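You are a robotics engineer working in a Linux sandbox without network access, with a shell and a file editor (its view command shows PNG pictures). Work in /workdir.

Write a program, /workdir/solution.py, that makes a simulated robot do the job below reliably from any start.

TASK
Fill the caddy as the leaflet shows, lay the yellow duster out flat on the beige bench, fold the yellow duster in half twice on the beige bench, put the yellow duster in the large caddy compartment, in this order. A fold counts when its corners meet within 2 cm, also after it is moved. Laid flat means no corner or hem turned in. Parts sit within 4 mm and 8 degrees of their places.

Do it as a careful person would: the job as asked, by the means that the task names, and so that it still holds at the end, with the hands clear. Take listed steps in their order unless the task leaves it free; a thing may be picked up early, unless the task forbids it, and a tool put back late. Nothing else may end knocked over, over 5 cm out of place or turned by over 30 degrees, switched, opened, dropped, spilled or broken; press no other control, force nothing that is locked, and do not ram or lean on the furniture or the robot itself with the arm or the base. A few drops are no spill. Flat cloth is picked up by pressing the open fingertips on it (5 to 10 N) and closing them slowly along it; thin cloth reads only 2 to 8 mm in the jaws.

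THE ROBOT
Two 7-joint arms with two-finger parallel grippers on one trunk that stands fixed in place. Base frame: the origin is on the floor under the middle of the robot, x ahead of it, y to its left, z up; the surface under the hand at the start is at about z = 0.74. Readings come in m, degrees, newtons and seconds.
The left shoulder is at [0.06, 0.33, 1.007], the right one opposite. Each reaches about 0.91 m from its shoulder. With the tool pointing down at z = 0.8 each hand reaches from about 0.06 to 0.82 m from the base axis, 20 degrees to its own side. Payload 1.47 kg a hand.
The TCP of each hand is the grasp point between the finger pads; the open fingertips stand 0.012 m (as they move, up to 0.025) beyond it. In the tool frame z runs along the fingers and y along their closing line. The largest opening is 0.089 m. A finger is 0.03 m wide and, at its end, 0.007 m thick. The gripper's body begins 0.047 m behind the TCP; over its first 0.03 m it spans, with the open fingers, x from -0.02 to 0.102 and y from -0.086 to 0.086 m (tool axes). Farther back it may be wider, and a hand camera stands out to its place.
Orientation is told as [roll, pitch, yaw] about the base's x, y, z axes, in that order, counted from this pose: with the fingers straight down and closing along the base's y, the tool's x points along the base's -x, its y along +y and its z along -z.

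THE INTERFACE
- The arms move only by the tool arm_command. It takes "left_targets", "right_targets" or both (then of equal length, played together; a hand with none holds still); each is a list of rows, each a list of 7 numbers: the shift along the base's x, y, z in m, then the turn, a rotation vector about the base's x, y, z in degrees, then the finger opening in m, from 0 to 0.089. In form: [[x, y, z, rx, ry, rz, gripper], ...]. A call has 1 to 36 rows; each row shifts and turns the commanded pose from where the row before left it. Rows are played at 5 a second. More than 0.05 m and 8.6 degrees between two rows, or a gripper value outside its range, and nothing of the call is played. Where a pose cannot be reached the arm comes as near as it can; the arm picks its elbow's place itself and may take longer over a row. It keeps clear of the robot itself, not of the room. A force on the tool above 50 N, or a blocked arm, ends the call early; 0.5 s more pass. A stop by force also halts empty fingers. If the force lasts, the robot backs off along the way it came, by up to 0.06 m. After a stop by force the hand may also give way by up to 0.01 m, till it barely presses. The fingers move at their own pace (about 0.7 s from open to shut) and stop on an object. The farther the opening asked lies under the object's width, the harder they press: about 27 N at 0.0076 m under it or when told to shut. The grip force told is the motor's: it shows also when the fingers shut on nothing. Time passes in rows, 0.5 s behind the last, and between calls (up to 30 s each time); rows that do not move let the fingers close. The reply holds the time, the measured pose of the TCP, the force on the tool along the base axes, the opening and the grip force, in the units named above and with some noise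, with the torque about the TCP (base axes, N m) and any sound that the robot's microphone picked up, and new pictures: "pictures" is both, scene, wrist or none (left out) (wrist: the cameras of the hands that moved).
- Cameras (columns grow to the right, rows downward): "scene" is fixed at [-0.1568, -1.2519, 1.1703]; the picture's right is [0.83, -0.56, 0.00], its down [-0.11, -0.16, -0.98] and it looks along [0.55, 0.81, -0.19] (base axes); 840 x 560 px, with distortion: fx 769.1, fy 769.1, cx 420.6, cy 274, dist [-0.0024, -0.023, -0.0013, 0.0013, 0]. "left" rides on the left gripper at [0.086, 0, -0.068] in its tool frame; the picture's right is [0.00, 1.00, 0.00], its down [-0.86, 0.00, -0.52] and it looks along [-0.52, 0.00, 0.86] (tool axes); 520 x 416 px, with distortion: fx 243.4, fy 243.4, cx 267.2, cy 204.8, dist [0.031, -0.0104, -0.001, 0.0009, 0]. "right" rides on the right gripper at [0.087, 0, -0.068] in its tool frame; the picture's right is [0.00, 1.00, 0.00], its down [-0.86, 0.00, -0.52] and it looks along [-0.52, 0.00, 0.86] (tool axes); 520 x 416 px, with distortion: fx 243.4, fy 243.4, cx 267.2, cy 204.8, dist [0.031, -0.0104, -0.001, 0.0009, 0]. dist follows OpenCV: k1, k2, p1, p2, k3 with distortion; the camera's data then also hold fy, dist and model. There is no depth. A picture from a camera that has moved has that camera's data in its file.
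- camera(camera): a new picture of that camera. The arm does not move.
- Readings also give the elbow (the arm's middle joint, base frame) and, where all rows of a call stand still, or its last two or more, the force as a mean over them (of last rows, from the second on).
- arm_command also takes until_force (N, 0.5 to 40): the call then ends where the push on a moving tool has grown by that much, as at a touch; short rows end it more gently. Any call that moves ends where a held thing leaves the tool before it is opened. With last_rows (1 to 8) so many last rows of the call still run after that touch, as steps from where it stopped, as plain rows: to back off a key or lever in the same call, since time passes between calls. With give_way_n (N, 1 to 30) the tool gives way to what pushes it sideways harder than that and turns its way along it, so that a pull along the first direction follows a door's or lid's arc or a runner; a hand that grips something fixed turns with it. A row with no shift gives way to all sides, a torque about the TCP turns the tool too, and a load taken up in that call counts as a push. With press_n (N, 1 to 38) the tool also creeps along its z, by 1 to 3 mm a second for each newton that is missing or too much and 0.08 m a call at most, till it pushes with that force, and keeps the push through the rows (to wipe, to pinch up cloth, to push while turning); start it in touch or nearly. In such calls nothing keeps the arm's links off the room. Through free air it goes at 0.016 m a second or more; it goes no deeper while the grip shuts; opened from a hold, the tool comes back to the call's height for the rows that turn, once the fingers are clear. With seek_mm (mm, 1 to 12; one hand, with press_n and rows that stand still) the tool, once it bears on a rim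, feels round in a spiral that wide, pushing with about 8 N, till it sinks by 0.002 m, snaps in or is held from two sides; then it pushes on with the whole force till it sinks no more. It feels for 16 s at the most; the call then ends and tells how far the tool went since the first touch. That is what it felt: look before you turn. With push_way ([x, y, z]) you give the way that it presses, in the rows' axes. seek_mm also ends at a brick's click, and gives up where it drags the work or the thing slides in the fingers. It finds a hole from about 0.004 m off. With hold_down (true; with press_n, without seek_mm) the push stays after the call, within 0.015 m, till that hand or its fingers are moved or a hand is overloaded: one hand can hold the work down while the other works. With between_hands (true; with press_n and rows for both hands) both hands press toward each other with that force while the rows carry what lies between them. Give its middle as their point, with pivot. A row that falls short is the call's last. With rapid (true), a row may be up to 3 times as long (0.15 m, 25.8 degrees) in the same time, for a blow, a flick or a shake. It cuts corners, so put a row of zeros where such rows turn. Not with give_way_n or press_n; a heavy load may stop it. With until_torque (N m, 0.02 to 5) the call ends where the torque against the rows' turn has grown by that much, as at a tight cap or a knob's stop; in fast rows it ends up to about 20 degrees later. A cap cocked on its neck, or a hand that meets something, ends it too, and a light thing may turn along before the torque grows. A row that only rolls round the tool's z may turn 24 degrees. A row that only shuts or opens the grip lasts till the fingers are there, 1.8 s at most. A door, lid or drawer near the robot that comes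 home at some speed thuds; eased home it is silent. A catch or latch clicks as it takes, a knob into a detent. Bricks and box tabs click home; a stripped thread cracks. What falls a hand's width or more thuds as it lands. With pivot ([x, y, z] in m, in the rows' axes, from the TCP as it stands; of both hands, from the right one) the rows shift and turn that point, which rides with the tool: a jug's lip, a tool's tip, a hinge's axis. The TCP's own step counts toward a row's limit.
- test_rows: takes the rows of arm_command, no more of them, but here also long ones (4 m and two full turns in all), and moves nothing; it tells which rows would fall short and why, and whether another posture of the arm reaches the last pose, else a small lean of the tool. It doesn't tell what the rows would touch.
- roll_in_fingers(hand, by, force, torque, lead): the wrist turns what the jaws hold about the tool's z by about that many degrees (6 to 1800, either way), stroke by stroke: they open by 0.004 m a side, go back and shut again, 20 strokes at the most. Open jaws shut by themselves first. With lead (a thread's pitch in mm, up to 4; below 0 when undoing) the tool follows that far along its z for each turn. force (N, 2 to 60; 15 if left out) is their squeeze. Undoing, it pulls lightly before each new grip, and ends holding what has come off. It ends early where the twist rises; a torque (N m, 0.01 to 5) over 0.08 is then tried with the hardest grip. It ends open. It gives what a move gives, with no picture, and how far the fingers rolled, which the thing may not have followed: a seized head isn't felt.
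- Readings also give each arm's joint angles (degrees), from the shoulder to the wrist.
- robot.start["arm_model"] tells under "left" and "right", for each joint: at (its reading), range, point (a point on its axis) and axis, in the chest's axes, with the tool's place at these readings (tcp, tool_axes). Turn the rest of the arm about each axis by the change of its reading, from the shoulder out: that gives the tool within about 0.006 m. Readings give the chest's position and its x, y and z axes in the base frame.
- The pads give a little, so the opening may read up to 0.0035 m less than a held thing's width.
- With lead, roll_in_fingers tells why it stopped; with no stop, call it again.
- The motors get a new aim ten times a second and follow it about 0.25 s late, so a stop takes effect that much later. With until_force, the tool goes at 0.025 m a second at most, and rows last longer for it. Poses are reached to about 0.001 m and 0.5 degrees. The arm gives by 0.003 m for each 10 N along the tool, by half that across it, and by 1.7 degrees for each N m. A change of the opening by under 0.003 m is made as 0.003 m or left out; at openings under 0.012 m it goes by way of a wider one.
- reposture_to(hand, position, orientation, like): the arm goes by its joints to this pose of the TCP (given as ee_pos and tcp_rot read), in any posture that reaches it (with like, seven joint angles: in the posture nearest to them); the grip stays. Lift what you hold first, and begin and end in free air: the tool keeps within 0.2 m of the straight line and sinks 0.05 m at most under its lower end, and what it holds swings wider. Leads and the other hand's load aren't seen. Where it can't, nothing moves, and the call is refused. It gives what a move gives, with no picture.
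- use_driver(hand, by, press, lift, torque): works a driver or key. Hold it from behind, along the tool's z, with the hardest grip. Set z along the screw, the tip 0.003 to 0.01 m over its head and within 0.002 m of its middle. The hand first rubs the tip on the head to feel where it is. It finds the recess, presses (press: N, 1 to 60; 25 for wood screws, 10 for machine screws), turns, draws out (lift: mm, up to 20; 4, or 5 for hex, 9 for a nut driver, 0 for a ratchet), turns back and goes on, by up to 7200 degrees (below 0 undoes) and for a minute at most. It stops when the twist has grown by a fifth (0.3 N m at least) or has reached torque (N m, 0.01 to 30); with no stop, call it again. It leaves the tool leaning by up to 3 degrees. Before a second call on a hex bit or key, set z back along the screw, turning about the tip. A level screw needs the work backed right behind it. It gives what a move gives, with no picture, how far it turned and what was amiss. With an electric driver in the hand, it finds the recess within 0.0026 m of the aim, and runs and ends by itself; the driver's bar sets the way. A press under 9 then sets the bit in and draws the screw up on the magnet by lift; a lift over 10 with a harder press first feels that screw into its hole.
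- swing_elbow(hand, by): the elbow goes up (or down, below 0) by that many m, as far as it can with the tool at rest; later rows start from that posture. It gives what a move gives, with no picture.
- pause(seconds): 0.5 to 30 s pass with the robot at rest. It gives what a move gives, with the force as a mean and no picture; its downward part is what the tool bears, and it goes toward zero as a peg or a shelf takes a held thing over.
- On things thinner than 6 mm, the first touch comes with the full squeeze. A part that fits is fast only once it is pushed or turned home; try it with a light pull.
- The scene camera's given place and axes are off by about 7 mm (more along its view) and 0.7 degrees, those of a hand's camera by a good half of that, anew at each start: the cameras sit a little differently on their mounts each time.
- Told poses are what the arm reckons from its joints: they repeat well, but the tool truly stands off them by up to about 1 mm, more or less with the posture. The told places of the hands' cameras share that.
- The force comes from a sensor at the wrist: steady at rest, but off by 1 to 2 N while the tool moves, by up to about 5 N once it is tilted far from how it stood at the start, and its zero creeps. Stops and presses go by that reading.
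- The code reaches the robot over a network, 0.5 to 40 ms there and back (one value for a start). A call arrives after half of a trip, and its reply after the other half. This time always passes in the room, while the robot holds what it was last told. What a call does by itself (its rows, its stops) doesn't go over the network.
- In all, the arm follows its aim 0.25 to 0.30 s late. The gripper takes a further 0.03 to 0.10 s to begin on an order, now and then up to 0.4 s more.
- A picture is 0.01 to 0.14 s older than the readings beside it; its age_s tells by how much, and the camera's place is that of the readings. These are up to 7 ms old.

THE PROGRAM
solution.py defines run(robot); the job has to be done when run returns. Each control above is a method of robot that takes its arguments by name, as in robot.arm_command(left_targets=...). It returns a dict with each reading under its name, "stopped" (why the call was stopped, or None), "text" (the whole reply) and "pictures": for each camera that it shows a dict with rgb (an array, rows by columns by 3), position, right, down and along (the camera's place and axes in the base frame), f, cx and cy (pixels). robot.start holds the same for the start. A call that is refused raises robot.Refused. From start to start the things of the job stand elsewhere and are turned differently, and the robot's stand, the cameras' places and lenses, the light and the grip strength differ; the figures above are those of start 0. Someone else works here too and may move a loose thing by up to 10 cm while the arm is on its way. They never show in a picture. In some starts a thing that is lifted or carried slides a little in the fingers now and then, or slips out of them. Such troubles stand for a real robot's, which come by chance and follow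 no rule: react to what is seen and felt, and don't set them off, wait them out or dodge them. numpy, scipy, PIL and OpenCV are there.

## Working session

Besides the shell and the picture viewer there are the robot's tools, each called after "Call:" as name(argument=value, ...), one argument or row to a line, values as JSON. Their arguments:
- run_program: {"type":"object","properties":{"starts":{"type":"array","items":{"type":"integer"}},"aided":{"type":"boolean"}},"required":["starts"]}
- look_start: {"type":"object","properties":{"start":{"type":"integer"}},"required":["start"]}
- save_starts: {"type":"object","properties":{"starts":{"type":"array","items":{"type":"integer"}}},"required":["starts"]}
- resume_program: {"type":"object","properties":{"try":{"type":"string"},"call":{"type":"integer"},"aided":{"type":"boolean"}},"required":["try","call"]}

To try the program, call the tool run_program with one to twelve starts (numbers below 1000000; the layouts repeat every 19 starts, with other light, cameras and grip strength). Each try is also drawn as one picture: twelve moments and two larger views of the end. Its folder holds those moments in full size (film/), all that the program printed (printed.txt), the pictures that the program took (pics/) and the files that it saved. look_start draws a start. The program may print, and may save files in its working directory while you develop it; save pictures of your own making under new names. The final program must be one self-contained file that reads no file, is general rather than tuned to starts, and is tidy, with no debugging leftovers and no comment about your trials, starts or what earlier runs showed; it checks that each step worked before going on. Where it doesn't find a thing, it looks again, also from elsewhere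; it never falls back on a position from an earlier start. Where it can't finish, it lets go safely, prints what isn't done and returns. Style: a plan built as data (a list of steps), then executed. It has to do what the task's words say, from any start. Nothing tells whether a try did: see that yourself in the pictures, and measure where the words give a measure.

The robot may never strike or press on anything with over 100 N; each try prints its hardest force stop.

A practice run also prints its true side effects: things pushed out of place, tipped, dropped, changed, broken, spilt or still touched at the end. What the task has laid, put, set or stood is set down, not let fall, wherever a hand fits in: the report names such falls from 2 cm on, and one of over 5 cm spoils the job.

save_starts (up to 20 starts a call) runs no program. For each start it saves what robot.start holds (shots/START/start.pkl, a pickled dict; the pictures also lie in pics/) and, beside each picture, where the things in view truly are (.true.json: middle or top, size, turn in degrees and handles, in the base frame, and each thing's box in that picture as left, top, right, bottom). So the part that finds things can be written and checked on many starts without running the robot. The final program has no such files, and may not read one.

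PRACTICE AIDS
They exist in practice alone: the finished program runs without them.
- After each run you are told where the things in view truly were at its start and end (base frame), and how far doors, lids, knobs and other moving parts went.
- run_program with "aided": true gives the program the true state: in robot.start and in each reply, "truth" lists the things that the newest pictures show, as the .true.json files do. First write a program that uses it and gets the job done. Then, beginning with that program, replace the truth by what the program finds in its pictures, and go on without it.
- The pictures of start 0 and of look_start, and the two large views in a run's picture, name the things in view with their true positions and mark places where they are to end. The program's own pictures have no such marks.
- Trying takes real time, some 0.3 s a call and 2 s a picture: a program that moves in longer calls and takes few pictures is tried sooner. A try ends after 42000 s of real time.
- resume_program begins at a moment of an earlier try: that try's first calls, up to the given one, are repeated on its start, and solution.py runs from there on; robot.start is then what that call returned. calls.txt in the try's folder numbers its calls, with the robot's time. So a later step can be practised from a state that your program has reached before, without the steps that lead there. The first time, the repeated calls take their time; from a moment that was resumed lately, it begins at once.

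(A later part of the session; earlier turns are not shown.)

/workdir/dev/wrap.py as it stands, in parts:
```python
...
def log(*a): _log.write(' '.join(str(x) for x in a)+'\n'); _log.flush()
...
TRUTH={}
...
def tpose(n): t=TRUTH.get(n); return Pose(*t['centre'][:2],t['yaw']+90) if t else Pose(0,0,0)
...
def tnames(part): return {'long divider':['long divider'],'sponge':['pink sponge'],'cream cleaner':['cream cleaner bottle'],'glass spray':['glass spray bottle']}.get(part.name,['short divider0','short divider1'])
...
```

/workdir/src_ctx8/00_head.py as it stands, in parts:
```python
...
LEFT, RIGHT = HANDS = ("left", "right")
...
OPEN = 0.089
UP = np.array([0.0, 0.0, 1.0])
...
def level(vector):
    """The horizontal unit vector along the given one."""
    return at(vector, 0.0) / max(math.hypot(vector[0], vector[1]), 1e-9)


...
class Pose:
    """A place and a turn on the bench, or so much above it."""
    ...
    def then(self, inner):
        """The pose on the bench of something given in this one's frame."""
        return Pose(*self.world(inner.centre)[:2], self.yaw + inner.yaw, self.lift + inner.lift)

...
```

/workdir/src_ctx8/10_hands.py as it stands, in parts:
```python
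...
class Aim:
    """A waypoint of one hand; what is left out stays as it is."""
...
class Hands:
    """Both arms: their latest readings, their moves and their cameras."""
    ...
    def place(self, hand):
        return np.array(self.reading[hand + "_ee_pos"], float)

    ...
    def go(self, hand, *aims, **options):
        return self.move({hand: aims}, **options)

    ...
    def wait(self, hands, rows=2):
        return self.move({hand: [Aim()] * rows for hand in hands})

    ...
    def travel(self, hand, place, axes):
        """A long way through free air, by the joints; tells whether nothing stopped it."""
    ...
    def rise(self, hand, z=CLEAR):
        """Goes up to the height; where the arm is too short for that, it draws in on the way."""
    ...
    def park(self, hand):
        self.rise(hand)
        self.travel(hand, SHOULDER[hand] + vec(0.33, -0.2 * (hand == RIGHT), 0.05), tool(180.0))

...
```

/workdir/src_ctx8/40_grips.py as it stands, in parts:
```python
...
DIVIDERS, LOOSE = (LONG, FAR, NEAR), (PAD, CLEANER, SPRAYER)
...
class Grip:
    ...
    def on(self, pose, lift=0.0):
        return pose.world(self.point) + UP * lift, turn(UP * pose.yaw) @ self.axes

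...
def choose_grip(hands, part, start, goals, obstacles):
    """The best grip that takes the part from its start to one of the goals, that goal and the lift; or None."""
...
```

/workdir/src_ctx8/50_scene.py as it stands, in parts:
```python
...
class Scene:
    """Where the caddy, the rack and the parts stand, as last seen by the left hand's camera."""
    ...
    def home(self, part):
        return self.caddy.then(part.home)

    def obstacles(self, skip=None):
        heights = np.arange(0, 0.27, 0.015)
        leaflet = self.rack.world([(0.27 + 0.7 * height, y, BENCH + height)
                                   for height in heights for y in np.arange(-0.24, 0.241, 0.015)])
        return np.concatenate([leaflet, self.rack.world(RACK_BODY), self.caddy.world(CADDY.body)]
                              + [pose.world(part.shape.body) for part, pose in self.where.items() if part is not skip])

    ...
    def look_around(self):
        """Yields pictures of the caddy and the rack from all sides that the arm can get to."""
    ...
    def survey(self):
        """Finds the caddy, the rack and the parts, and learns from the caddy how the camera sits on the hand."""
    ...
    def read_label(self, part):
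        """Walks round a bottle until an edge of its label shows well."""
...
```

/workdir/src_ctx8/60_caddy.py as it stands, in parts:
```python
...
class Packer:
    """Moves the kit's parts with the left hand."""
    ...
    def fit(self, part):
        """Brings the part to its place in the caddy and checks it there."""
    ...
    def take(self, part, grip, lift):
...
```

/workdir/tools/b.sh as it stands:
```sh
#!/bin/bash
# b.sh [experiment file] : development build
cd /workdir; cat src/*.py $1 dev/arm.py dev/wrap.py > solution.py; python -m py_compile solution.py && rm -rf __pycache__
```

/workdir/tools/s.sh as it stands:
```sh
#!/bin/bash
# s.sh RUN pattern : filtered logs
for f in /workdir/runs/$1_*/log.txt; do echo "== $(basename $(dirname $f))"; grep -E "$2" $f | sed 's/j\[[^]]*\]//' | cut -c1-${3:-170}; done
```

View /workdir/viz/m.png

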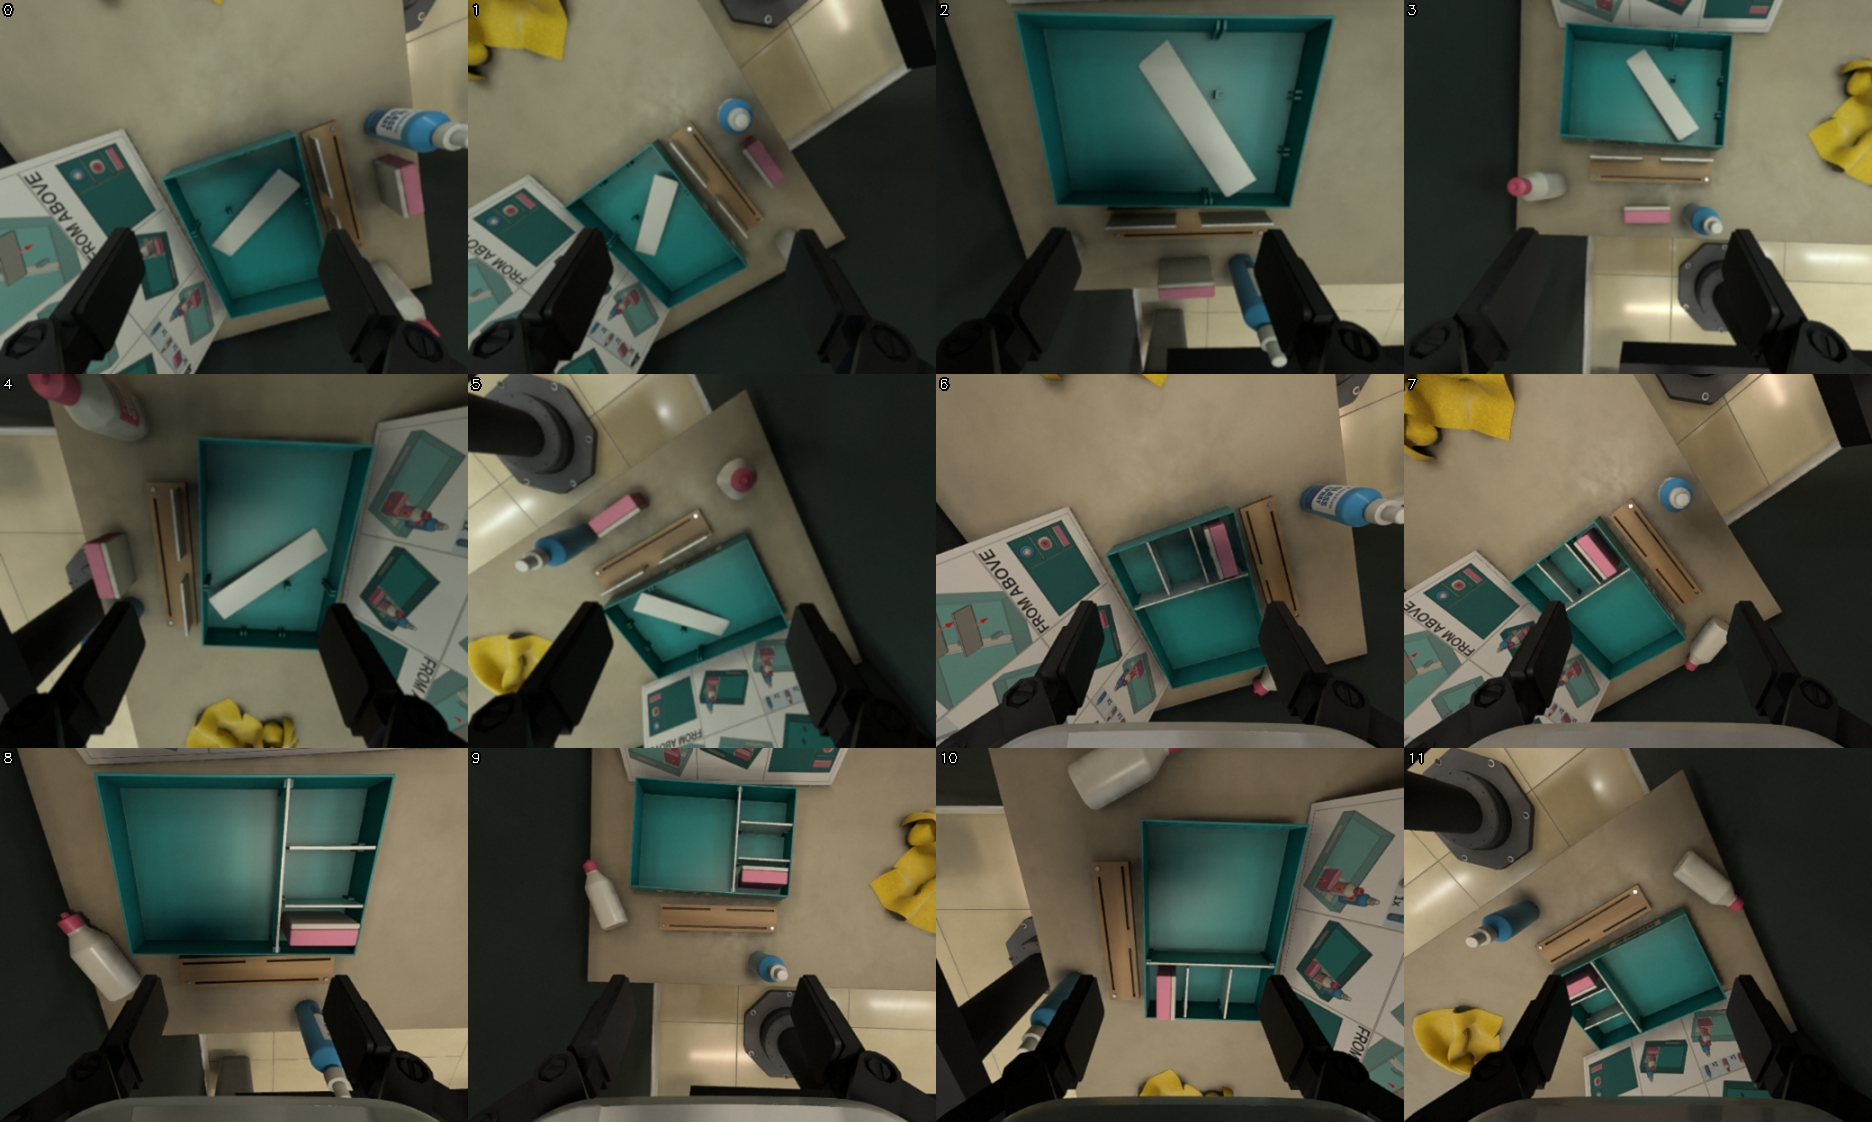

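```bash
cd /workdir && cat > dev/d.py <<'E'
def drop(H,S,P,part,f):
    if part.shape.round: S.read_label(part)
    turns=(0,180) if part in DIVIDERS else (0,)
    ch=choose_grip(H,part,S.where[part],[S.home(part).then(Pose(0,0,y)) for y in turns],S.obstacles(part))
    if ch is None: log('NOGRIP',part.name); return
    grip,goal,lift=ch; pose=S.where[part]
    if not P.take(part,grip,lift if f>0.25 else max(0.05,lift*f/0.25)): log('NOTAKE'); return
    v=UP*0.02
    if f>0.25:
        s=min((f-0.25)/0.4,1); mid=Pose(*(pose.centre+(goal.centre-pose.centre)*s)[:2],goal.yaw if s>0.5 else pose.yaw)
        H.travel(LEFT,*grip.on(mid,lift)); v=level(goal.centre-pose.centre)*0.015*(s<1)
    if f>0.65:
        H.go(LEFT,Aim(*grip.on(goal,lift+(0.06-lift)*(f-0.65)/0.35))); v=-UP*0.003
    p=H.aim[LEFT].place
    H.go(LEFT,Aim(p+v),*[Aim(p+v*k,None,part.width+0.005) for k in (2,3,4)])
    H.wait([LEFT],3); H.rise(LEFT); H.grip([LEFT],OPEN); S.where.pop(part,None)
    log('DROP',part.name,round(f,2),np.round(p,3))
    list(S.look_around())
    log('LIES',[{k:v for k,v in TRUTH[n].items() if k in('centre','yaw','tilt','foot_top_z')} for n in tnames(part) if n in TRUTH],S.caddy,S.rack,tpose('caddy'))
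def run(robot):
    H=Hands(robot); S=Scene(H); P=Packer(H,S); P.sits_right=lambda part:True
    rng=np.random.default_rng(int(abs(H.place(LEFT)).sum()*1e4)+int(robot.start['pictures']['left']['f']*100))
    H.park(RIGHT); S.survey()
    if KIND=='A':
        k=rng.integers(3)
        for part in DIVIDERS[:k]: P.fit(part)
        drop(H,S,P,DIVIDERS[k],rng.uniform(0.05,1))
        for part in LOOSE: drop(H,S,P,part,rng.uniform(0.05,0.5))
    else:
        for part in DIVIDERS: P.fit(part)
        for part in LOOSE: drop(H,S,P,part,rng.uniform(0.4,1))
E
echo "KIND='A'" > dev/k.py; tools/b.sh "dev/d.py dev/k.py"
```

```text
(no output)
```

Call:
run_program(
  starts=[120,121,122,123,124,125,126,127,128,129,130,131],
  aided=true,
)

```text
start 120: the program ran to its end; ended at 270 s after 218 calls; force stops 0; side effects: none; picture: runs/064_start120/film.png
truly, at the start (base frame, m): caddy middle [0.516, 0.277, 0.765], turned -91.0 degrees; long divider middle [0.344, 0.31, 0.765], turned -90.0 degrees; short divider middle [0.379, 0.376, 0.765], turned -90.0 degrees; short divider middle [0.379, 0.244, 0.765], turned -90.0 degrees; glass spray bottle middle [0.266, 0.065, 0.816], turned 151.0 degrees; cream cleaner bottle middle [0.266, 0.286, 0.811], turned 172.0 degrees; pink sponge middle [0.302, 0.515, 0.77], turned 37.0 degrees; yellow duster middle [0.484, -0.109, 0.755], its own corners [[0.541, -0.049, 0.743], [0.599, -0.139, 0.741], [0.389, -0.112, 0.741], [0.429, 0.029, 0.741]], 41% lying open; beige bench top [0.53, -0.38, 0.74], turned -90.0 degrees; large caddy compartment top [0.516, 0.331, 0.743], turned -91.0 degrees; leaflet middle [0.734, 0.31, 0.873], turned -90.0 degrees
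truly, at the end (base frame, m): caddy middle [0.515, 0.277, 0.765], turned -91.0 degrees; long divider middle [0.514, 0.231, 0.766], turned 179.0 degrees; short divider middle [0.382, 0.376, 0.765], turned -90.0 degrees; short divider middle [0.382, 0.243, 0.765], turned -90.0 degrees; glass spray bottle middle [0.297, 0.084, 0.763], turned 95.0 degrees; cream cleaner bottle middle [0.266, 0.286, 0.811], turned 172.0 degrees; pink sponge middle [0.329, 0.301, 0.796], turned -180.0 degrees; yellow duster middle [0.484, -0.109, 0.755], its own corners [[0.541, -0.049, 0.743], [0.599, -0.139, 0.741], [0.389, -0.112, 0.741], [0.429, 0.029, 0.741]], 41% lying open; beige bench top [0.53, -0.38, 0.74], turned -90.0 degrees; large caddy compartment top [0.516, 0.331, 0.743], turned -91.0 degrees

start 121: the program ran to its end; ended at 252 s after 212 calls; force stops 0; side effects: kit sponge on the floor; picture: runs/064_start121/film.png
truly, at the start (base frame, m): caddy middle [0.65, 0.412, 0.765], turned -89.0 degrees; long divider middle [0.494, 0.36, 0.765], turned -90.0 degrees; short divider middle [0.529, 0.426, 0.765], turned -90.0 degrees; short divider middle [0.529, 0.294, 0.765], turned -90.0 degrees; glass spray bottle middle [0.388, 0.132, 0.816], turned 117.0 degrees; cream cleaner bottle middle [0.429, 0.312, 0.811], turned -50.0 degrees; pink sponge middle [0.425, 0.469, 0.77], turned -73.0 degrees; yellow duster middle [0.572, -0.124, 0.754], its own corners [[0.629, -0.032, 0.742], [0.684, -0.114, 0.741], [0.457, -0.185, 0.741], [0.489, -0.023, 0.741]], 42% lying open; beige bench top [0.68, -0.33, 0.74], turned -90.0 degrees; large caddy compartment top [0.649, 0.466, 0.743], turned -89.0 degrees
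truly, at the end (base frame, m): caddy middle [0.646, 0.424, 0.765], turned -91.0 degrees; long divider middle [0.646, 0.379, 0.766], turned 179.0 degrees; short divider middle [0.529, 0.426, 0.765], turned -90.0 degrees; short divider middle [0.679, 0.323, 0.765], turned -92.0 degrees; glass spray bottle middle [0.487, 0.147, 0.763], turned 99.0 degrees; cream cleaner bottle middle [0.571, 0.356, 0.801], turned -73.0 degrees; pink sponge middle [0.239, 0.552, 0.015], turned 20.0 degrees; yellow duster middle [0.572, -0.124, 0.754], its own corners [[0.629, -0.032, 0.742], [0.684, -0.114, 0.741], [0.457, -0.185, 0.741], [0.489, -0.023, 0.741]], 42% lying open; beige bench top [0.68, -0.33, 0.74], turned -90.0 degrees; large caddy compartment top [0.648, 0.478, 0.743], turned -91.0 degrees

start 122: the program ran to its end; ended at 224 s after 183 calls; force stops 0; side effects: kit cream on the floor; picture: runs/064_start122/film.png
truly, at the start (base frame, m): caddy middle [0.72, 0.41, 0.765], turned -90.0 degrees; long divider middle [0.544, 0.41, 0.765], turned -90.0 degrees; short divider middle [0.579, 0.476, 0.765], turned -90.0 degrees; short divider middle [0.579, 0.344, 0.765], turned -90.0 degrees; glass spray bottle middle [0.494, 0.25, 0.816], turned 73.0 degrees; cream cleaner bottle middle [0.464, 0.323, 0.811], turned 174.0 degrees; pink sponge middle [0.468, 0.408, 0.77], turned -100.0 degrees; yellow duster middle [0.698, 0.001, 0.756], its own corners [[0.752, 0.065, 0.741], [0.795, -0.027, 0.741], [0.556, -0.037, 0.741], [0.717, 0.089, 0.741]], 32% lying open; beige bench top [0.73, -0.28, 0.74], turned -90.0 degrees; large caddy compartment top [0.72, 0.464, 0.743], turned -90.0 degrees
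truly, at the end (base frame, m): caddy middle [0.72, 0.41, 0.765], turned -90.0 degrees; long divider middle [0.654, 0.382, 0.745], turned -90.0 degrees; short divider middle [0.579, 0.476, 0.765], turned -90.0 degrees; short divider middle [0.582, 0.345, 0.765], turned -90.0 degrees; glass spray bottle middle [0.607, 0.15, 0.763], turned 8.0 degrees; cream cleaner bottle middle [0.112, 0.304, 0.025], turned -55.0 degrees; pink sponge middle [0.507, 0.374, 0.77], turned -84.0 degrees; yellow duster middle [0.698, 0.001, 0.756], its own corners [[0.752, 0.065, 0.741], [0.795, -0.027, 0.741], [0.556, -0.037, 0.741], [0.717, 0.089, 0.741]], 32% lying open; beige bench top [0.73, -0.28, 0.74], turned -90.0 degrees; large caddy compartment top [0.72, 0.464, 0.743], turned -90.0 degrees

start 123: the program ran to its end; ended at 299 s after 245 calls; force stops 0; side effects: none; picture: runs/064_start123/film.png
truly, at the start (base frame, m): caddy middle [0.562, 0.346, 0.765], turned -89.0 degrees; long divider middle [0.394, 0.36, 0.765], turned -90.0 degrees; short divider middle [0.429, 0.426, 0.765], turned -90.0 degrees; short divider middle [0.429, 0.294, 0.765], turned -90.0 degrees; glass spray bottle middle [0.318, 0.144, 0.816], turned 154.0 degrees; cream cleaner bottle middle [0.401, 0.561, 0.811], turned 145.0 degrees; pink sponge middle [0.344, 0.295, 0.77], turned -81.0 degrees; yellow duster middle [0.504, -0.068, 0.756], its own corners [[0.578, -0.021, 0.741], [0.619, -0.115, 0.741], [0.399, -0.081, 0.741], [0.487, 0.032, 0.741]], 36% lying open; beige bench top [0.58, -0.33, 0.74], turned -90.0 degrees; large caddy compartment top [0.561, 0.4, 0.743], turned -89.0 degrees; leaflet middle [0.784, 0.344, 0.873], turned -91.0 degrees
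truly, at the end (base frame, m): caddy middle [0.563, 0.346, 0.765], turned -89.0 degrees; long divider middle [0.564, 0.301, 0.766], turned -179.0 degrees; short divider middle [0.532, 0.248, 0.777], turned 91.0 degrees; short divider middle [0.599, 0.246, 0.766], turned -89.0 degrees; glass spray bottle middle [0.353, 0.19, 0.763], turned -137.0 degrees; cream cleaner bottle middle [0.59, 0.357, 0.77], turned 91.0 degrees; pink sponge middle [0.423, 0.258, 0.769], turned -84.0 degrees; yellow duster middle [0.504, -0.068, 0.756], its own corners [[0.578, -0.021, 0.741], [0.619, -0.115, 0.741], [0.399, -0.081, 0.741], [0.487, 0.032, 0.741]], 36% lying open; beige bench top [0.58, -0.33, 0.74], turned -90.0 degrees; large caddy compartment top [0.562, 0.4, 0.743], turned -89.0 degrees

start 124: the program ran to its end; ended at 302 s after 238 calls; force stops 0; side effects: none; picture: runs/064_start124/film.png
truly, at the start (base frame, m): caddy middle [0.712, 0.426, 0.765], turned -92.0 degrees; long divider middle [0.544, 0.41, 0.765], turned -90.0 degrees; short divider middle [0.579, 0.476, 0.765], turned -90.0 degrees; short divider middle [0.579, 0.344, 0.765], turned -90.0 degrees; glass spray bottle middle [0.473, 0.32, 0.816], turned 35.0 degrees; cream cleaner bottle middle [0.521, 0.608, 0.811], turned 111.0 degrees; pink sponge middle [0.475, 0.416, 0.77], turned -88.0 degrees; yellow duster middle [0.682, -0.029, 0.755], its own corners [[0.761, 0.038, 0.741], [0.803, -0.065, 0.741], [0.58, -0.041, 0.741], [0.642, 0.094, 0.741]], 40% lying open; beige bench top [0.73, -0.28, 0.74], turned -90.0 degrees; large caddy compartment top [0.714, 0.48, 0.743], turned -92.0 degrees
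truly, at the end (base frame, m): caddy middle [0.715, 0.425, 0.765], turned -92.0 degrees; long divider middle [0.712, 0.379, 0.766], turned 177.0 degrees; short divider middle [0.676, 0.326, 0.766], turned -92.0 degrees; short divider middle [0.744, 0.323, 0.766], turned -92.0 degrees; glass spray bottle middle [0.553, 0.334, 0.785], turned 8.0 degrees; cream cleaner bottle middle [0.572, 0.61, 0.765], turned 12.0 degrees; pink sponge middle [0.479, 0.415, 0.77], turned -87.0 degrees; yellow duster middle [0.682, -0.029, 0.755], its own corners [[0.761, 0.038, 0.741], [0.803, -0.065, 0.741], [0.58, -0.041, 0.741], [0.642, 0.094, 0.741]], 40% lying open; beige bench top [0.73, -0.28, 0.74], turned -90.0 degrees; large caddy compartment top [0.717, 0.479, 0.743], turned -92.0 degrees

start 125: the program ran to its end; ended at 211 s after 175 calls; force stops 0; side effects: none; picture: runs/064_start125/film.png
truly, at the start (base frame, m): caddy middle [0.62, 0.41, 0.765], turned -90.0 degrees; long divider middle [0.444, 0.41, 0.765], turned -90.0 degrees; short divider middle [0.479, 0.476, 0.765], turned -90.0 degrees; short divider middle [0.479, 0.344, 0.765], turned -90.0 degrees; glass spray bottle middle [0.387, 0.31, 0.816], turned -43.0 degrees; cream cleaner bottle middle [0.448, 0.591, 0.811], turned 69.0 degrees; pink sponge middle [0.396, 0.421, 0.77], turned -100.0 degrees; yellow duster middle [0.525, -0.057, 0.757], its own corners [[0.58, 0.012, 0.742], [0.641, -0.052, 0.743], [0.409, -0.121, 0.741], [0.492, 0.028, 0.752]], 37% lying open; beige bench top [0.63, -0.28, 0.74], turned -90.0 degrees; large caddy compartment top [0.62, 0.464, 0.743], turned -90.0 degrees; leaflet middle [0.834, 0.41, 0.873], turned -90.0 degrees
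truly, at the end (base frame, m): caddy middle [0.62, 0.41, 0.765], turned -90.0 degrees; long divider middle [0.623, 0.364, 0.789], turned 180.0 degrees; short divider middle [0.479, 0.476, 0.765], turned -90.0 degrees; short divider middle [0.479, 0.344, 0.765], turned -90.0 degrees; glass spray bottle middle [0.44, 0.313, 0.83], turned -47.0 degrees; cream cleaner bottle middle [0.638, 0.414, 0.769], turned -71.0 degrees; pink sponge middle [0.397, 0.432, 0.77], turned -100.0 degrees; yellow duster middle [0.525, -0.057, 0.757], its own corners [[0.58, 0.012, 0.742], [0.641, -0.052, 0.743], [0.409, -0.121, 0.741], [0.492, 0.028, 0.752]], 37% lying open; beige bench top [0.63, -0.28, 0.74], turned -90.0 degrees; large caddy compartment top [0.62, 0.464, 0.743], turned -90.0 degrees

start 126: the program ran to its end; ended at 298 s after 239 calls; force stops 0; side effects: none; picture: runs/064_start126/film.png
truly, at the start (base frame, m): caddy middle [0.67, 0.36, 0.765], turned -90.0 degrees; long divider middle [0.494, 0.36, 0.765], turned -90.0 degrees; short divider middle [0.529, 0.426, 0.765], turned -90.0 degrees; short divider middle [0.529, 0.294, 0.765], turned -90.0 degrees; glass spray bottle middle [0.592, 0.572, 0.816], turned -27.0 degrees; cream cleaner bottle middle [0.42, 0.539, 0.811], turned -168.0 degrees; pink sponge middle [0.424, 0.184, 0.77], turned -71.0 degrees; yellow duster middle [0.63, -0.08, 0.755], its own corners [[0.724, -0.024, 0.741], [0.755, -0.111, 0.741], [0.509, -0.161, 0.741], [0.584, 0.029, 0.741]], 39% lying open; beige bench top [0.68, -0.33, 0.74], turned -90.0 degrees; large caddy compartment top [0.67, 0.414, 0.743], turned -90.0 degrees; leaflet middle [0.884, 0.36, 0.873], turned -90.0 degrees
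truly, at the end (base frame, m): caddy middle [0.671, 0.36, 0.765], turned -90.0 degrees; long divider middle [0.671, 0.314, 0.766], turned -180.0 degrees; short divider middle [0.533, 0.414, 0.771], turned -89.0 degrees; short divider middle [0.705, 0.259, 0.766], turned -90.0 degrees; glass spray bottle middle [0.685, 0.604, 0.763], turned -72.0 degrees; cream cleaner bottle middle [0.43, 0.58, 0.763], turned -30.0 degrees; pink sponge middle [0.522, 0.241, 0.769], turned -89.0 degrees; yellow duster middle [0.63, -0.08, 0.755], its own corners [[0.724, -0.024, 0.741], [0.755, -0.111, 0.741], [0.509, -0.161, 0.741], [0.584, 0.029, 0.741]], 39% lying open; beige bench top [0.68, -0.33, 0.74], turned -90.0 degrees; large caddy compartment top [0.67, 0.414, 0.743], turned -90.0 degrees
CRASH Trouble('lost glass spray')

start 127: the program ran to its end; ended at 299 s after 243 calls; force stops 0; side effects: kit sponge on the floor; picture: runs/064_start127/film.png
truly, at the start (base frame, m): caddy middle [0.57, 0.46, 0.765], turned -90.0 degrees; long divider middle [0.394, 0.46, 0.765], turned -90.0 degrees; short divider middle [0.429, 0.526, 0.765], turned -90.0 degrees; short divider middle [0.429, 0.394, 0.765], turned -90.0 degrees; glass spray bottle middle [0.332, 0.345, 0.816], turned 164.0 degrees; cream cleaner bottle middle [0.338, 0.617, 0.811], turned -140.0 degrees; pink sponge middle [0.333, 0.425, 0.77], turned 161.0 degrees; yellow duster middle [0.463, 0.045, 0.755], its own corners [[0.538, 0.106, 0.746], [0.581, 0.006, 0.741], [0.338, 0.015, 0.741], [0.434, 0.155, 0.741]], 39% lying open; beige bench top [0.58, -0.23, 0.74], turned -90.0 degrees; large caddy compartment top [0.57, 0.514, 0.743], turned -90.0 degrees
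truly, at the end (base frame, m): caddy middle [0.57, 0.461, 0.765], turned -90.0 degrees; long divider middle [0.57, 0.415, 0.766], turned -180.0 degrees; short divider middle [0.535, 0.362, 0.776], turned -90.0 degrees; short divider middle [0.604, 0.36, 0.766], turned -90.0 degrees; glass spray bottle middle [0.325, 0.539, 0.763], turned 95.0 degrees; cream cleaner bottle middle [0.338, 0.659, 0.811], turned -143.0 degrees; pink sponge middle [0.064, 0.408, 0.03], turned -135.0 degrees; yellow duster middle [0.463, 0.045, 0.755], its own corners [[0.538, 0.106, 0.746], [0.581, 0.006, 0.741], [0.338, 0.015, 0.741], [0.434, 0.155, 0.741]], 39% lying open; beige bench top [0.58, -0.23, 0.74], turned -90.0 degrees; large caddy compartment top [0.57, 0.515, 0.743], turned -90.0 degrees

start 128: the program ran to its end; ended at 251 s after 208 calls; force stops 0; side effects: kit cream on the floor; picture: runs/064_start128/film.png
truly, at the start (base frame, m): caddy middle [0.52, 0.46, 0.765], turned -90.0 degrees; long divider middle [0.344, 0.46, 0.765], turned -90.0 degrees; short divider middle [0.379, 0.526, 0.765], turned -90.0 degrees; short divider middle [0.379, 0.394, 0.765], turned -90.0 degrees; glass spray bottle middle [0.273, 0.223, 0.816], turned -165.0 degrees; cream cleaner bottle middle [0.338, 0.665, 0.811], turned -159.0 degrees; pink sponge middle [0.282, 0.423, 0.77], turned 104.0 degrees; yellow duster middle [0.482, 0.011, 0.755], its own corners [[0.55, 0.06, 0.743], [0.588, -0.023, 0.741], [0.362, -0.095, 0.744], [0.442, 0.159, 0.741]], 44% lying open; beige bench top [0.53, -0.23, 0.74], turned -90.0 degrees; large caddy compartment top [0.52, 0.514, 0.743], turned -90.0 degrees; leaflet middle [0.734, 0.46, 0.873], turned -90.0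 degrees
truly, at the end (base frame, m): caddy middle [0.521, 0.46, 0.765], turned -90.0 degrees; long divider middle [0.521, 0.415, 0.766], turned -180.0 degrees; short divider middle [0.382, 0.525, 0.765], turned -90.0 degrees; short divider middle [0.494, 0.366, 0.757], turned -90.0 degrees; glass spray bottle middle [0.273, 0.223, 0.816], turned -165.0 degrees; cream cleaner bottle middle [-0.384, 0.681, 0.023], turned -90.0 degrees; pink sponge middle [0.229, 0.425, 0.755], turned 69.0 degrees; yellow duster middle [0.482, 0.011, 0.755], its own corners [[0.55, 0.06, 0.743], [0.588, -0.023, 0.741], [0.362, -0.095, 0.744], [0.442, 0.159, 0.741]], 44% lying open; beige bench top [0.53, -0.23, 0.74], turned -90.0 degrees; large caddy compartment top [0.521, 0.514, 0.743], turned -90.0 degrees

start 129: the program ran to its end; ended at 207 s after 171 calls; force stops 0; side effects: none; picture: runs/064_start129/film.png
truly, at the start (base frame, m): caddy middle [0.62, 0.41, 0.765], turned -90.0 degrees; long divider middle [0.444, 0.41, 0.765], turned -90.0 degrees; short divider middle [0.479, 0.476, 0.765], turned -90.0 degrees; short divider middle [0.479, 0.344, 0.765], turned -90.0 degrees; glass spray bottle middle [0.393, 0.277, 0.816], turned 11.0 degrees; cream cleaner bottle middle [0.452, 0.6, 0.811], turned 1.0 degrees; pink sponge middle [0.375, 0.453, 0.77], turned 114.0 degrees; yellow duster middle [0.498, -0.036, 0.755], its own corners [[0.552, 0.029, 0.745], [0.612, -0.047, 0.741], [0.406, -0.166, 0.741], [0.433, 0.078, 0.741]], 38% lying open; beige bench top [0.63, -0.28, 0.74], turned -90.0 degrees; large caddy compartment top [0.62, 0.464, 0.743], turned -90.0 degrees
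truly, at the end (base frame, m): caddy middle [0.621, 0.41, 0.765], turned -90.0 degrees; long divider middle [0.621, 0.364, 0.766], turned -180.0 degrees; short divider middle [0.482, 0.476, 0.765], turned -90.0 degrees; short divider middle [0.482, 0.344, 0.765], turned -90.0 degrees; glass spray bottle middle [0.449, 0.084, 0.763], turned 81.0 degrees; cream cleaner bottle middle [0.39, 0.651, 0.763], turned 69.0 degrees; pink sponge middle [0.457, 0.423, 0.783], turned 90.0 degrees; yellow duster middle [0.498, -0.036, 0.755], its own corners [[0.552, 0.029, 0.745], [0.612, -0.047, 0.741], [0.406, -0.166, 0.741], [0.433, 0.078, 0.741]], 38% lying open; beige bench top [0.63, -0.28, 0.74], turned -90.0 degrees; large caddy compartment top [0.621, 0.464, 0.743], turned -90.0 degrees

start 130: the program ran to its end; ended at 264 s after 216 calls; force stops 0; side effects: kit spray on the floor; picture: runs/064_start130/film.png
truly, at the start (base frame, m): caddy middle [0.52, 0.51, 0.765], turned -90.0 degrees; long divider middle [0.344, 0.51, 0.765], turned -90.0 degrees; short divider middle [0.379, 0.576, 0.765], turned -90.0 degrees; short divider middle [0.379, 0.444, 0.765], turned -90.0 degrees; glass spray bottle middle [0.271, 0.252, 0.816], turned 86.0 degrees; cream cleaner bottle middle [0.278, 0.668, 0.811], turned -139.0 degrees; pink sponge middle [0.374, 0.703, 0.77], turned 97.0 degrees; yellow duster middle [0.469, 0.072, 0.756], its own corners [[0.544, 0.152, 0.741], [0.591, 0.053, 0.741], [0.354, 0.055, 0.743], [0.44, 0.182, 0.741]], 38% lying open; beige bench top [0.53, -0.18, 0.74], turned -90.0 degrees; large caddy compartment top [0.52, 0.564, 0.743], turned -90.0 degrees; leaflet middle [0.734, 0.51, 0.873], turned -90.0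 degrees
truly, at the end (base frame, m): caddy middle [0.521, 0.511, 0.765], turned -90.0 degrees; long divider middle [0.521, 0.465, 0.766], turned 180.0 degrees; short divider middle [0.382, 0.575, 0.765], turned -90.0 degrees; short divider middle [0.398, 0.448, 0.751], turned -90.0 degrees; glass spray bottle middle [0.498, 0.117, 0.023], turned 28.0 degrees; cream cleaner bottle middle [0.284, 0.62, 0.766], turned -114.0 degrees; pink sponge middle [0.382, 0.738, 0.77], turned 68.0 degrees; yellow duster middle [0.465, 0.062, 0.754], its own corners [[0.544, 0.152, 0.741], [0.591, 0.053, 0.741], [0.354, 0.017, 0.748], [0.337, 0.137, 0.741]], 40% lying open; beige bench top [0.53, -0.18, 0.74], turned -90.0 degrees; large caddy compartment top [0.522, 0.565, 0.743], turned -90.0 degrees; folded blue t-shirt middle [0.38, -0.86, 0.771], turned -89.0 degrees; folded blue t-shirt middle [0.39, -0.856, 0.75], turned -91.0 degrees

start 131: the program ran to its end; ended at 208 s after 176 calls; force stops 0; side effects: none; picture: runs/064_start131/film.png
truly, at the start (base frame, m): caddy middle [0.513, 0.381, 0.765], turned -91.0 degrees; long divider middle [0.344, 0.36, 0.765], turned -90.0 degrees; short divider middle [0.379, 0.426, 0.765], turned -90.0 degrees; short divider middle [0.379, 0.294, 0.765], turned -90.0 degrees; glass spray bottle middle [0.29, 0.2, 0.816], turned 93.0 degrees; cream cleaner bottle middle [0.282, 0.455, 0.811], turned 11.0 degrees; pink sponge middle [0.294, 0.306, 0.77], turned -90.0 degrees; yellow duster middle [0.421, -0.046, 0.754], its own corners [[0.487, 0.004, 0.741], [0.531, -0.067, 0.748], [0.316, -0.07, 0.741], [0.348, 0.083, 0.741]], 41% lying open; beige bench top [0.53, -0.33, 0.74], turned -90.0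 degrees; large caddy compartment top [0.514, 0.435, 0.743], turned -91.0 degrees; leaflet middle [0.736, 0.365, 0.873], turned -90.0 degrees
truly, at the end (base frame, m): caddy middle [0.513, 0.381, 0.765], turned -91.0 degrees; long divider middle [0.507, 0.336, 0.757], turned 133.0 degrees; short divider middle [0.379, 0.426, 0.765], turned -90.0 degrees; short divider middle [0.378, 0.295, 0.765], turned -90.0 degrees; glass spray bottle middle [0.263, 0.039, 0.763], turned 82.0 degrees; cream cleaner bottle middle [0.281, 0.455, 0.811], turned 10.0 degrees; pink sponge middle [0.265, 0.296, 0.755], turned -101.0 degrees; yellow duster middle [0.419, -0.048, 0.754], its own corners [[0.487, 0.004, 0.741], [0.531, -0.067, 0.748], [0.312, -0.075, 0.741], [0.347, 0.084, 0.741]], 42% lying open; beige bench top [0.53, -0.33, 0.74], turned -90.0 degrees; large caddy compartment top [0.514, 0.435, 0.743], turned -91.0 degrees
```

```bash
cd /workdir && tools/s.sh 064 '^DROP|^LIES|NOGRIP|NOTAKE|PRINT' 190 | sed "s/'centre': //g; s/'foot_top_z'//g; s/'//g"; echo "KIND='B'" > dev/k.py; tools/b.sh "dev/d.py dev/k.py"
```

```text
== 064_start120
DROP far short divider 0.22 [0.378 0.245 0.947]
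LIES [{[0.379, 0.376, 0.765], yaw: -90.0, tilt: 1, : [0.743, 0.787]}, {[0.382, 0.243, 0.765], yaw: -90.0, tilt: 10, : [0.743, 0.787]}] (51
DROP sponge 0.44 [0.36  0.345 0.981]
LIES [{[0.329, 0.301, 0.796], yaw: -180.0, tilt: 101, : [0.748, 0.844]}] (513.5,277.6,-0.49) (358.3,310.6,0.00) (515.0,277.0,-1.00)
NOTAKE
DROP glass spray 0.28 [0.294 0.075 1.062]
LIES [{[0.297, 0.084, 0.763], yaw: 95.0, tilt: 90, : [0.731, 0.795]}] (513.0,278.1,-0.53) (358.3,310.6,0.00) (515.0,277.0,-1.00)
== 064_start121
DROP far short divider 0.67 [0.683 0.313 0.958]
LIES [{[0.529, 0.426, 0.765], yaw: -90.0, tilt: 1, : [0.743, 0.787]}, {[0.686, 0.314, 0.765], yaw: -87.0, tilt: 90, : [0.764, 0.767]}] (64
DROP sponge 0.24 [0.424 0.468 0.97 ]
LIES [{[0.239, 0.552, 0.015], yaw: 20.0, tilt: 90, : [0.0, 0.03]}] (647.3,413.0,1.12) (510.7,360.6,0.00) (653.0,413.0,2.00)
DROP cream cleaner 0.49 [0.56  0.314 1.059]
LIES [{[0.571, 0.356, 0.801], yaw: -73.0, tilt: 57, : [0.738, 0.865]}] (647.3,413.0,1.12) (510.7,360.6,0.00) (646.0,424.0,-1.00)
DROP glass spray 0.1 [0.388 0.132 0.932]
LIES [{[0.487, 0.147, 0.763], yaw: 99.0, tilt: 90, : [0.734, 0.792]}] (647.3,413.0,1.12) (510.7,360.6,0.00) (646.0,424.0,-1.00)
== 064_start122
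DROP long divider 0.43 [0.622 0.389 0.965]
LIES [{[0.654, 0.382, 0.745], yaw: -90.0, tilt: 90, : [0.744, 0.747]}] (719.3,409.9,0.12) (560.8,409.9,0.00) (720.0,410.0,0.00)
DROP sponge 0.4 [0.539 0.369 0.981]
LIES [{[0.513, 0.362, 0.765], yaw: -60.0, tilt: 101, : [0.74, 0.789]}] (719.3,409.9,0.12) (560.8,409.9,0.00) (720.0,410.0,0.00)
DROP cream cleaner 0.27 [0.48  0.32  0.999]
LIES [{[0.112, 0.304, 0.025], yaw: -55.0, tilt: 90, : [0.0, 0.05]}] (719.3,409.9,0.12) (560.8,409.9,0.00) (720.0,410.0,0.00)
DROP glass spray 0.35 [0.574 0.268 1.001]
LIES [{[0.607, 0.15, 0.763], yaw: 8.0, tilt: 90, : [0.732, 0.794]}] (719.3,409.9,0.12) (560.8,409.9,0.00) (720.0,410.0,0.00)
== 064_start123
DROP near short divider 0.67 [0.529 0.245 0.958]
LIES [{[0.528, 0.248, 0.777], yaw: 92.0, tilt: 12, : [0.746, 0.808]}, {[0.598, 0.247, 0.766], yaw: -89.0, tilt: 0, : [0.744, 0.788]}] (561
DROP sponge 0.49 [0.436 0.265 0.981]
LIES [{[0.423, 0.258, 0.769], yaw: -84.0, tilt: 90, : [0.754, 0.784]}] (561.4,347.1,1.11) (411.0,359.7,0.00) (562.0,347.0,1.00)
DROP cream cleaner 0.44 [0.475 0.414 1.059]
LIES [{[0.59, 0.357, 0.77], yaw: 91.0, tilt: 90, : [0.736, 0.804]}] (561.4,347.1,1.11) (411.0,359.7,0.00) (563.0,346.0,1.00)
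DROP glass spray 0.27 [0.334 0.15  1.062]
LIES [{[0.353, 0.19, 0.763], yaw: -137.0, tilt: 90, : [0.731, 0.795]}] (561.4,347.1,1.11) (411.0,359.7,0.00) (563.0,346.0,1.00)
== 064_start124
DROP near short divider 0.84 [0.675 0.326 0.899]
LIES [{[0.675, 0.327, 0.766], yaw: -93.0, tilt: 0, : [0.744, 0.788]}, {[0.743, 0.323, 0.766], yaw: -92.0, tilt: 0, : [0.744, 0.788]}] (713
DROP sponge 0.16 [0.475 0.416 0.916]
LIES [{[0.479, 0.415, 0.77], yaw: -87.0, tilt: 0, : [0.74, 0.8]}] (713.0,425.3,-2.39) (560.3,409.2,0.00) (714.0,426.0,-2.00)
DROP cream cleaner 0.14 [0.523 0.608 0.963]
LIES [{[0.572, 0.61, 0.765], yaw: 12.0, tilt: 90, : [0.739, 0.791]}] (713.0,425.3,-2.39) (560.3,409.2,0.00) (714.0,425.0,-3.00)
DROP glass spray 0.09 [0.476 0.316 0.931]
LIES [{[0.553, 0.334, 0.785], yaw: 8.0, tilt: 71, : [0.738, 0.832]}] (713.0,425.3,-2.39) (560.3,409.2,0.00) (715.0,425.0,-2.00)
== 064_start125
DROP long divider 0.8 [0.644 0.364 0.921]
LIES [{[0.623, 0.364, 0.789], yaw: 180.0, tilt: 14, : [0.744, 0.834]}] (619.3,410.0,0.10) (460.8,410.0,0.00) (620.0,410.0,0.00)
DROP sponge 0.09 [0.396 0.422 0.866]
LIES [{[0.397, 0.432, 0.77], yaw: -100.0, tilt: 0, : [0.74, 0.8]}] (619.3,410.0,0.10) (460.8,410.0,0.00) (620.0,410.0,0.00)
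DROP cream cleaner 0.4 [0.513 0.485 1.059]
LIES [{[0.638, 0.414, 0.769], yaw: -71.0, tilt: 90, : [0.744, 0.794]}] (619.3,410.0,0.10) (460.8,410.0,0.00) (620.0,410.0,0.00)
DROP glass spray 0.28 [0.41  0.311 1.062]
LIES [{[0.44, 0.313, 0.83], yaw: -47.0, tilt: 0, : [0.754, 0.906]}] (619.3,410.0,0.10) (460.8,410.0,0.00) (620.0,410.0,0.00)
== 064_start126
DROP near short divider 0.15 [0.529 0.425 0.897]
LIES [{[0.527, 0.413, 0.771], yaw: -91.0, tilt: 12, : [0.743, 0.799]}, {[0.705, 0.259, 0.766], yaw: -90.0, tilt: 0, : [0.744, 0.788]}] (67
DROP sponge 0.49 [0.53  0.229 0.981]
LIES [{[0.522, 0.241, 0.769], yaw: -89.0, tilt: 90, : [0.754, 0.784]}] (670.0,360.5,0.45) (511.0,360.0,0.00) (671.0,360.0,0.00)
DROP cream cleaner 0.39 [0.506 0.442 1.059]
LIES [{[0.43, 0.58, 0.763], yaw: -30.0, tilt: 90, : [0.739, 0.787]}] (670.0,360.5,0.45) (511.0,360.0,0.00) (671.0,360.0,0.00)
LIES [{[0.685, 0.604, 0.763], yaw: -72.0, tilt: 90, : [0.73, 0.796]}] (670.0,360.5,0.45) (511.0,360.0,0.00)
    if not P.take(part,grip,lift if f>0.25 else max(0.05,lift*f/0.25)): log(NOTAKE); return
PRINT CRASH Trouble(lost glass spray)
== 064_start127
DROP near short divider 0.67 [0.535 0.359 0.957]
LIES [{[0.535, 0.362, 0.777], yaw: -90.0, tilt: 11, : [0.746, 0.808]}, {[0.604, 0.36, 0.766], yaw: -90.0, tilt: 0, : [0.744, 0.788]}] (568
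DROP sponge 0.18 [0.31  0.433 0.933]
LIES [{[0.303, 0.447, 0.77], yaw: 175.0, tilt: 0, : [0.74, 0.8]}] (568.9,460.2,0.21) (410.6,460.5,0.00) (570.0,461.0,0.00)
DROP cream cleaner 0.18 [0.335 0.617 1.009]
LIES [{[0.338, 0.659, 0.811], yaw: -143.0, tilt: 0, : [0.74, 0.882]}] (568.9,460.2,0.21) (410.6,460.5,0.00) (570.0,461.0,0.00)
DROP glass spray 0.21 [0.33  0.349 1.03 ]
LIES [{[0.325, 0.539, 0.763], yaw: 95.0, tilt: 90, : [0.732, 0.794]}] (568.9,460.2,0.21) (410.6,460.5,0.00) (570.0,461.0,0.00)
== 064_start128
DROP far short divider 0.41 [0.451 0.38  0.965]
LIES [{[0.379, 0.526, 0.765], yaw: -90.0, tilt: 1, : [0.743, 0.787]}, {[0.494, 0.366, 0.757], yaw: -90.0, tilt: 90, : [0.744, 0.77]}] (519
DROP sponge 0.28 [0.293 0.425 0.979]
LIES [{[0.232, 0.428, 0.755], yaw: 63.0, tilt: 90, : [0.74, 0.77]}] (519.9,460.9,0.14) (361.5,460.8,0.00) (521.0,460.0,0.00)
DROP cream cleaner 0.06 [0.338 0.666 0.929]
LIES [{[-0.384, 0.681, 0.023], yaw: -90.0, tilt: 90, : [-0.001, 0.047]}] (519.9,460.9,0.14) (361.5,460.8,0.00) (521.0,460.0,0.00)
NOTAKE
== 064_start129
DROP long divider 0.82 [0.595 0.364 0.915]
LIES [{[0.62, 0.364, 0.766], yaw: 180.0, tilt: 0, : [0.744, 0.788]}] (619.9,410.3,0.16) (461.4,410.3,0.00) (620.0,410.0,0.00)
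DROP sponge 0.35 [0.421 0.416 0.981]
LIES [{[0.457, 0.423, 0.783], yaw: 90.0, tilt: 50, : [0.752, 0.814]}] (619.9,410.3,0.16) (461.4,410.3,0.00) (620.0,410.0,0.00)
DROP cream cleaner 0.26 [0.455 0.594 1.059]
LIES [{[0.39, 0.651, 0.763], yaw: 69.0, tilt: 90, : [0.739, 0.787]}] (619.9,410.3,0.16) (461.4,410.3,0.00) (620.0,410.0,0.00)
DROP glass spray 0.07 [0.392 0.273 0.932]
LIES [{[0.449, 0.084, 0.763], yaw: 81.0, tilt: 90, : [0.732, 0.793]}] (619.9,410.3,0.16) (461.4,410.3,0.00) (621.0,410.0,0.00)
== 064_start130
DROP far short divider 0.07 [0.378 0.444 0.837]
LIES [{[0.379, 0.576, 0.765], yaw: -90.0, tilt: 1, : [0.743, 0.787]}, {[0.397, 0.448, 0.752], yaw: -90.0, tilt: 118, : [0.74, 0.763]}] (51
DROP sponge 0.28 [0.377 0.702 0.981]
LIES [{[0.382, 0.738, 0.77], yaw: 68.0, tilt: 0, : [0.74, 0.8]}] (519.7,510.5,0.18) (361.1,510.6,0.00) (520.0,511.0,0.00)
DROP cream cleaner 0.42 [0.381 0.56  1.059]
LIES [{[0.284, 0.62, 0.766], yaw: -114.0, tilt: 102, : [0.727, 0.804]}] (519.7,510.5,0.18) (361.1,510.6,0.00) (521.0,511.0,0.00)
DROP glass spray 0.35 [0.347 0.29  1.062]
LIES [{[0.498, 0.117, 0.023], yaw: 28.0, tilt: 90, : [-0.008, 0.054]}] (519.7,510.5,0.18) (361.1,510.6,0.00) (521.0,511.0,0.00)
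== 064_start131
DROP long divider 0.48 [0.451 0.346 0.965]
LIES [{[0.507, 0.336, 0.757], yaw: 133.0, tilt: 121, : [0.744, 0.769]}] (512.4,381.4,-0.91) (361.4,360.4,0.00) (513.0,381.0,-1.00)
DROP sponge 0.46 [0.374 0.302 0.978]
LIES [{[0.265, 0.296, 0.755], yaw: -101.0, tilt: 90, : [0.74, 0.77]}] (512.4,381.4,-0.91) (361.4,360.4,0.00) (513.0,381.0,-1.00)
DROP cream cleaner 0.15 [0.281 0.455 0.984]
LIES [{[0.281, 0.455, 0.811], yaw: 10.0, tilt: 0, : [0.74, 0.882]}] (512.4,381.4,-0.91) (361.4,360.4,0.00) (513.0,381.0,-1.00)
DROP glass spray 0.36 [0.365 0.221 1.062]
LIES [{[0.263, 0.039, 0.763], yaw: 82.0, tilt: 91, : [0.73, 0.797]}] (512.4,381.4,-0.91) (361.4,360.4,0.00) (513.0,381.0,-1.00)
```

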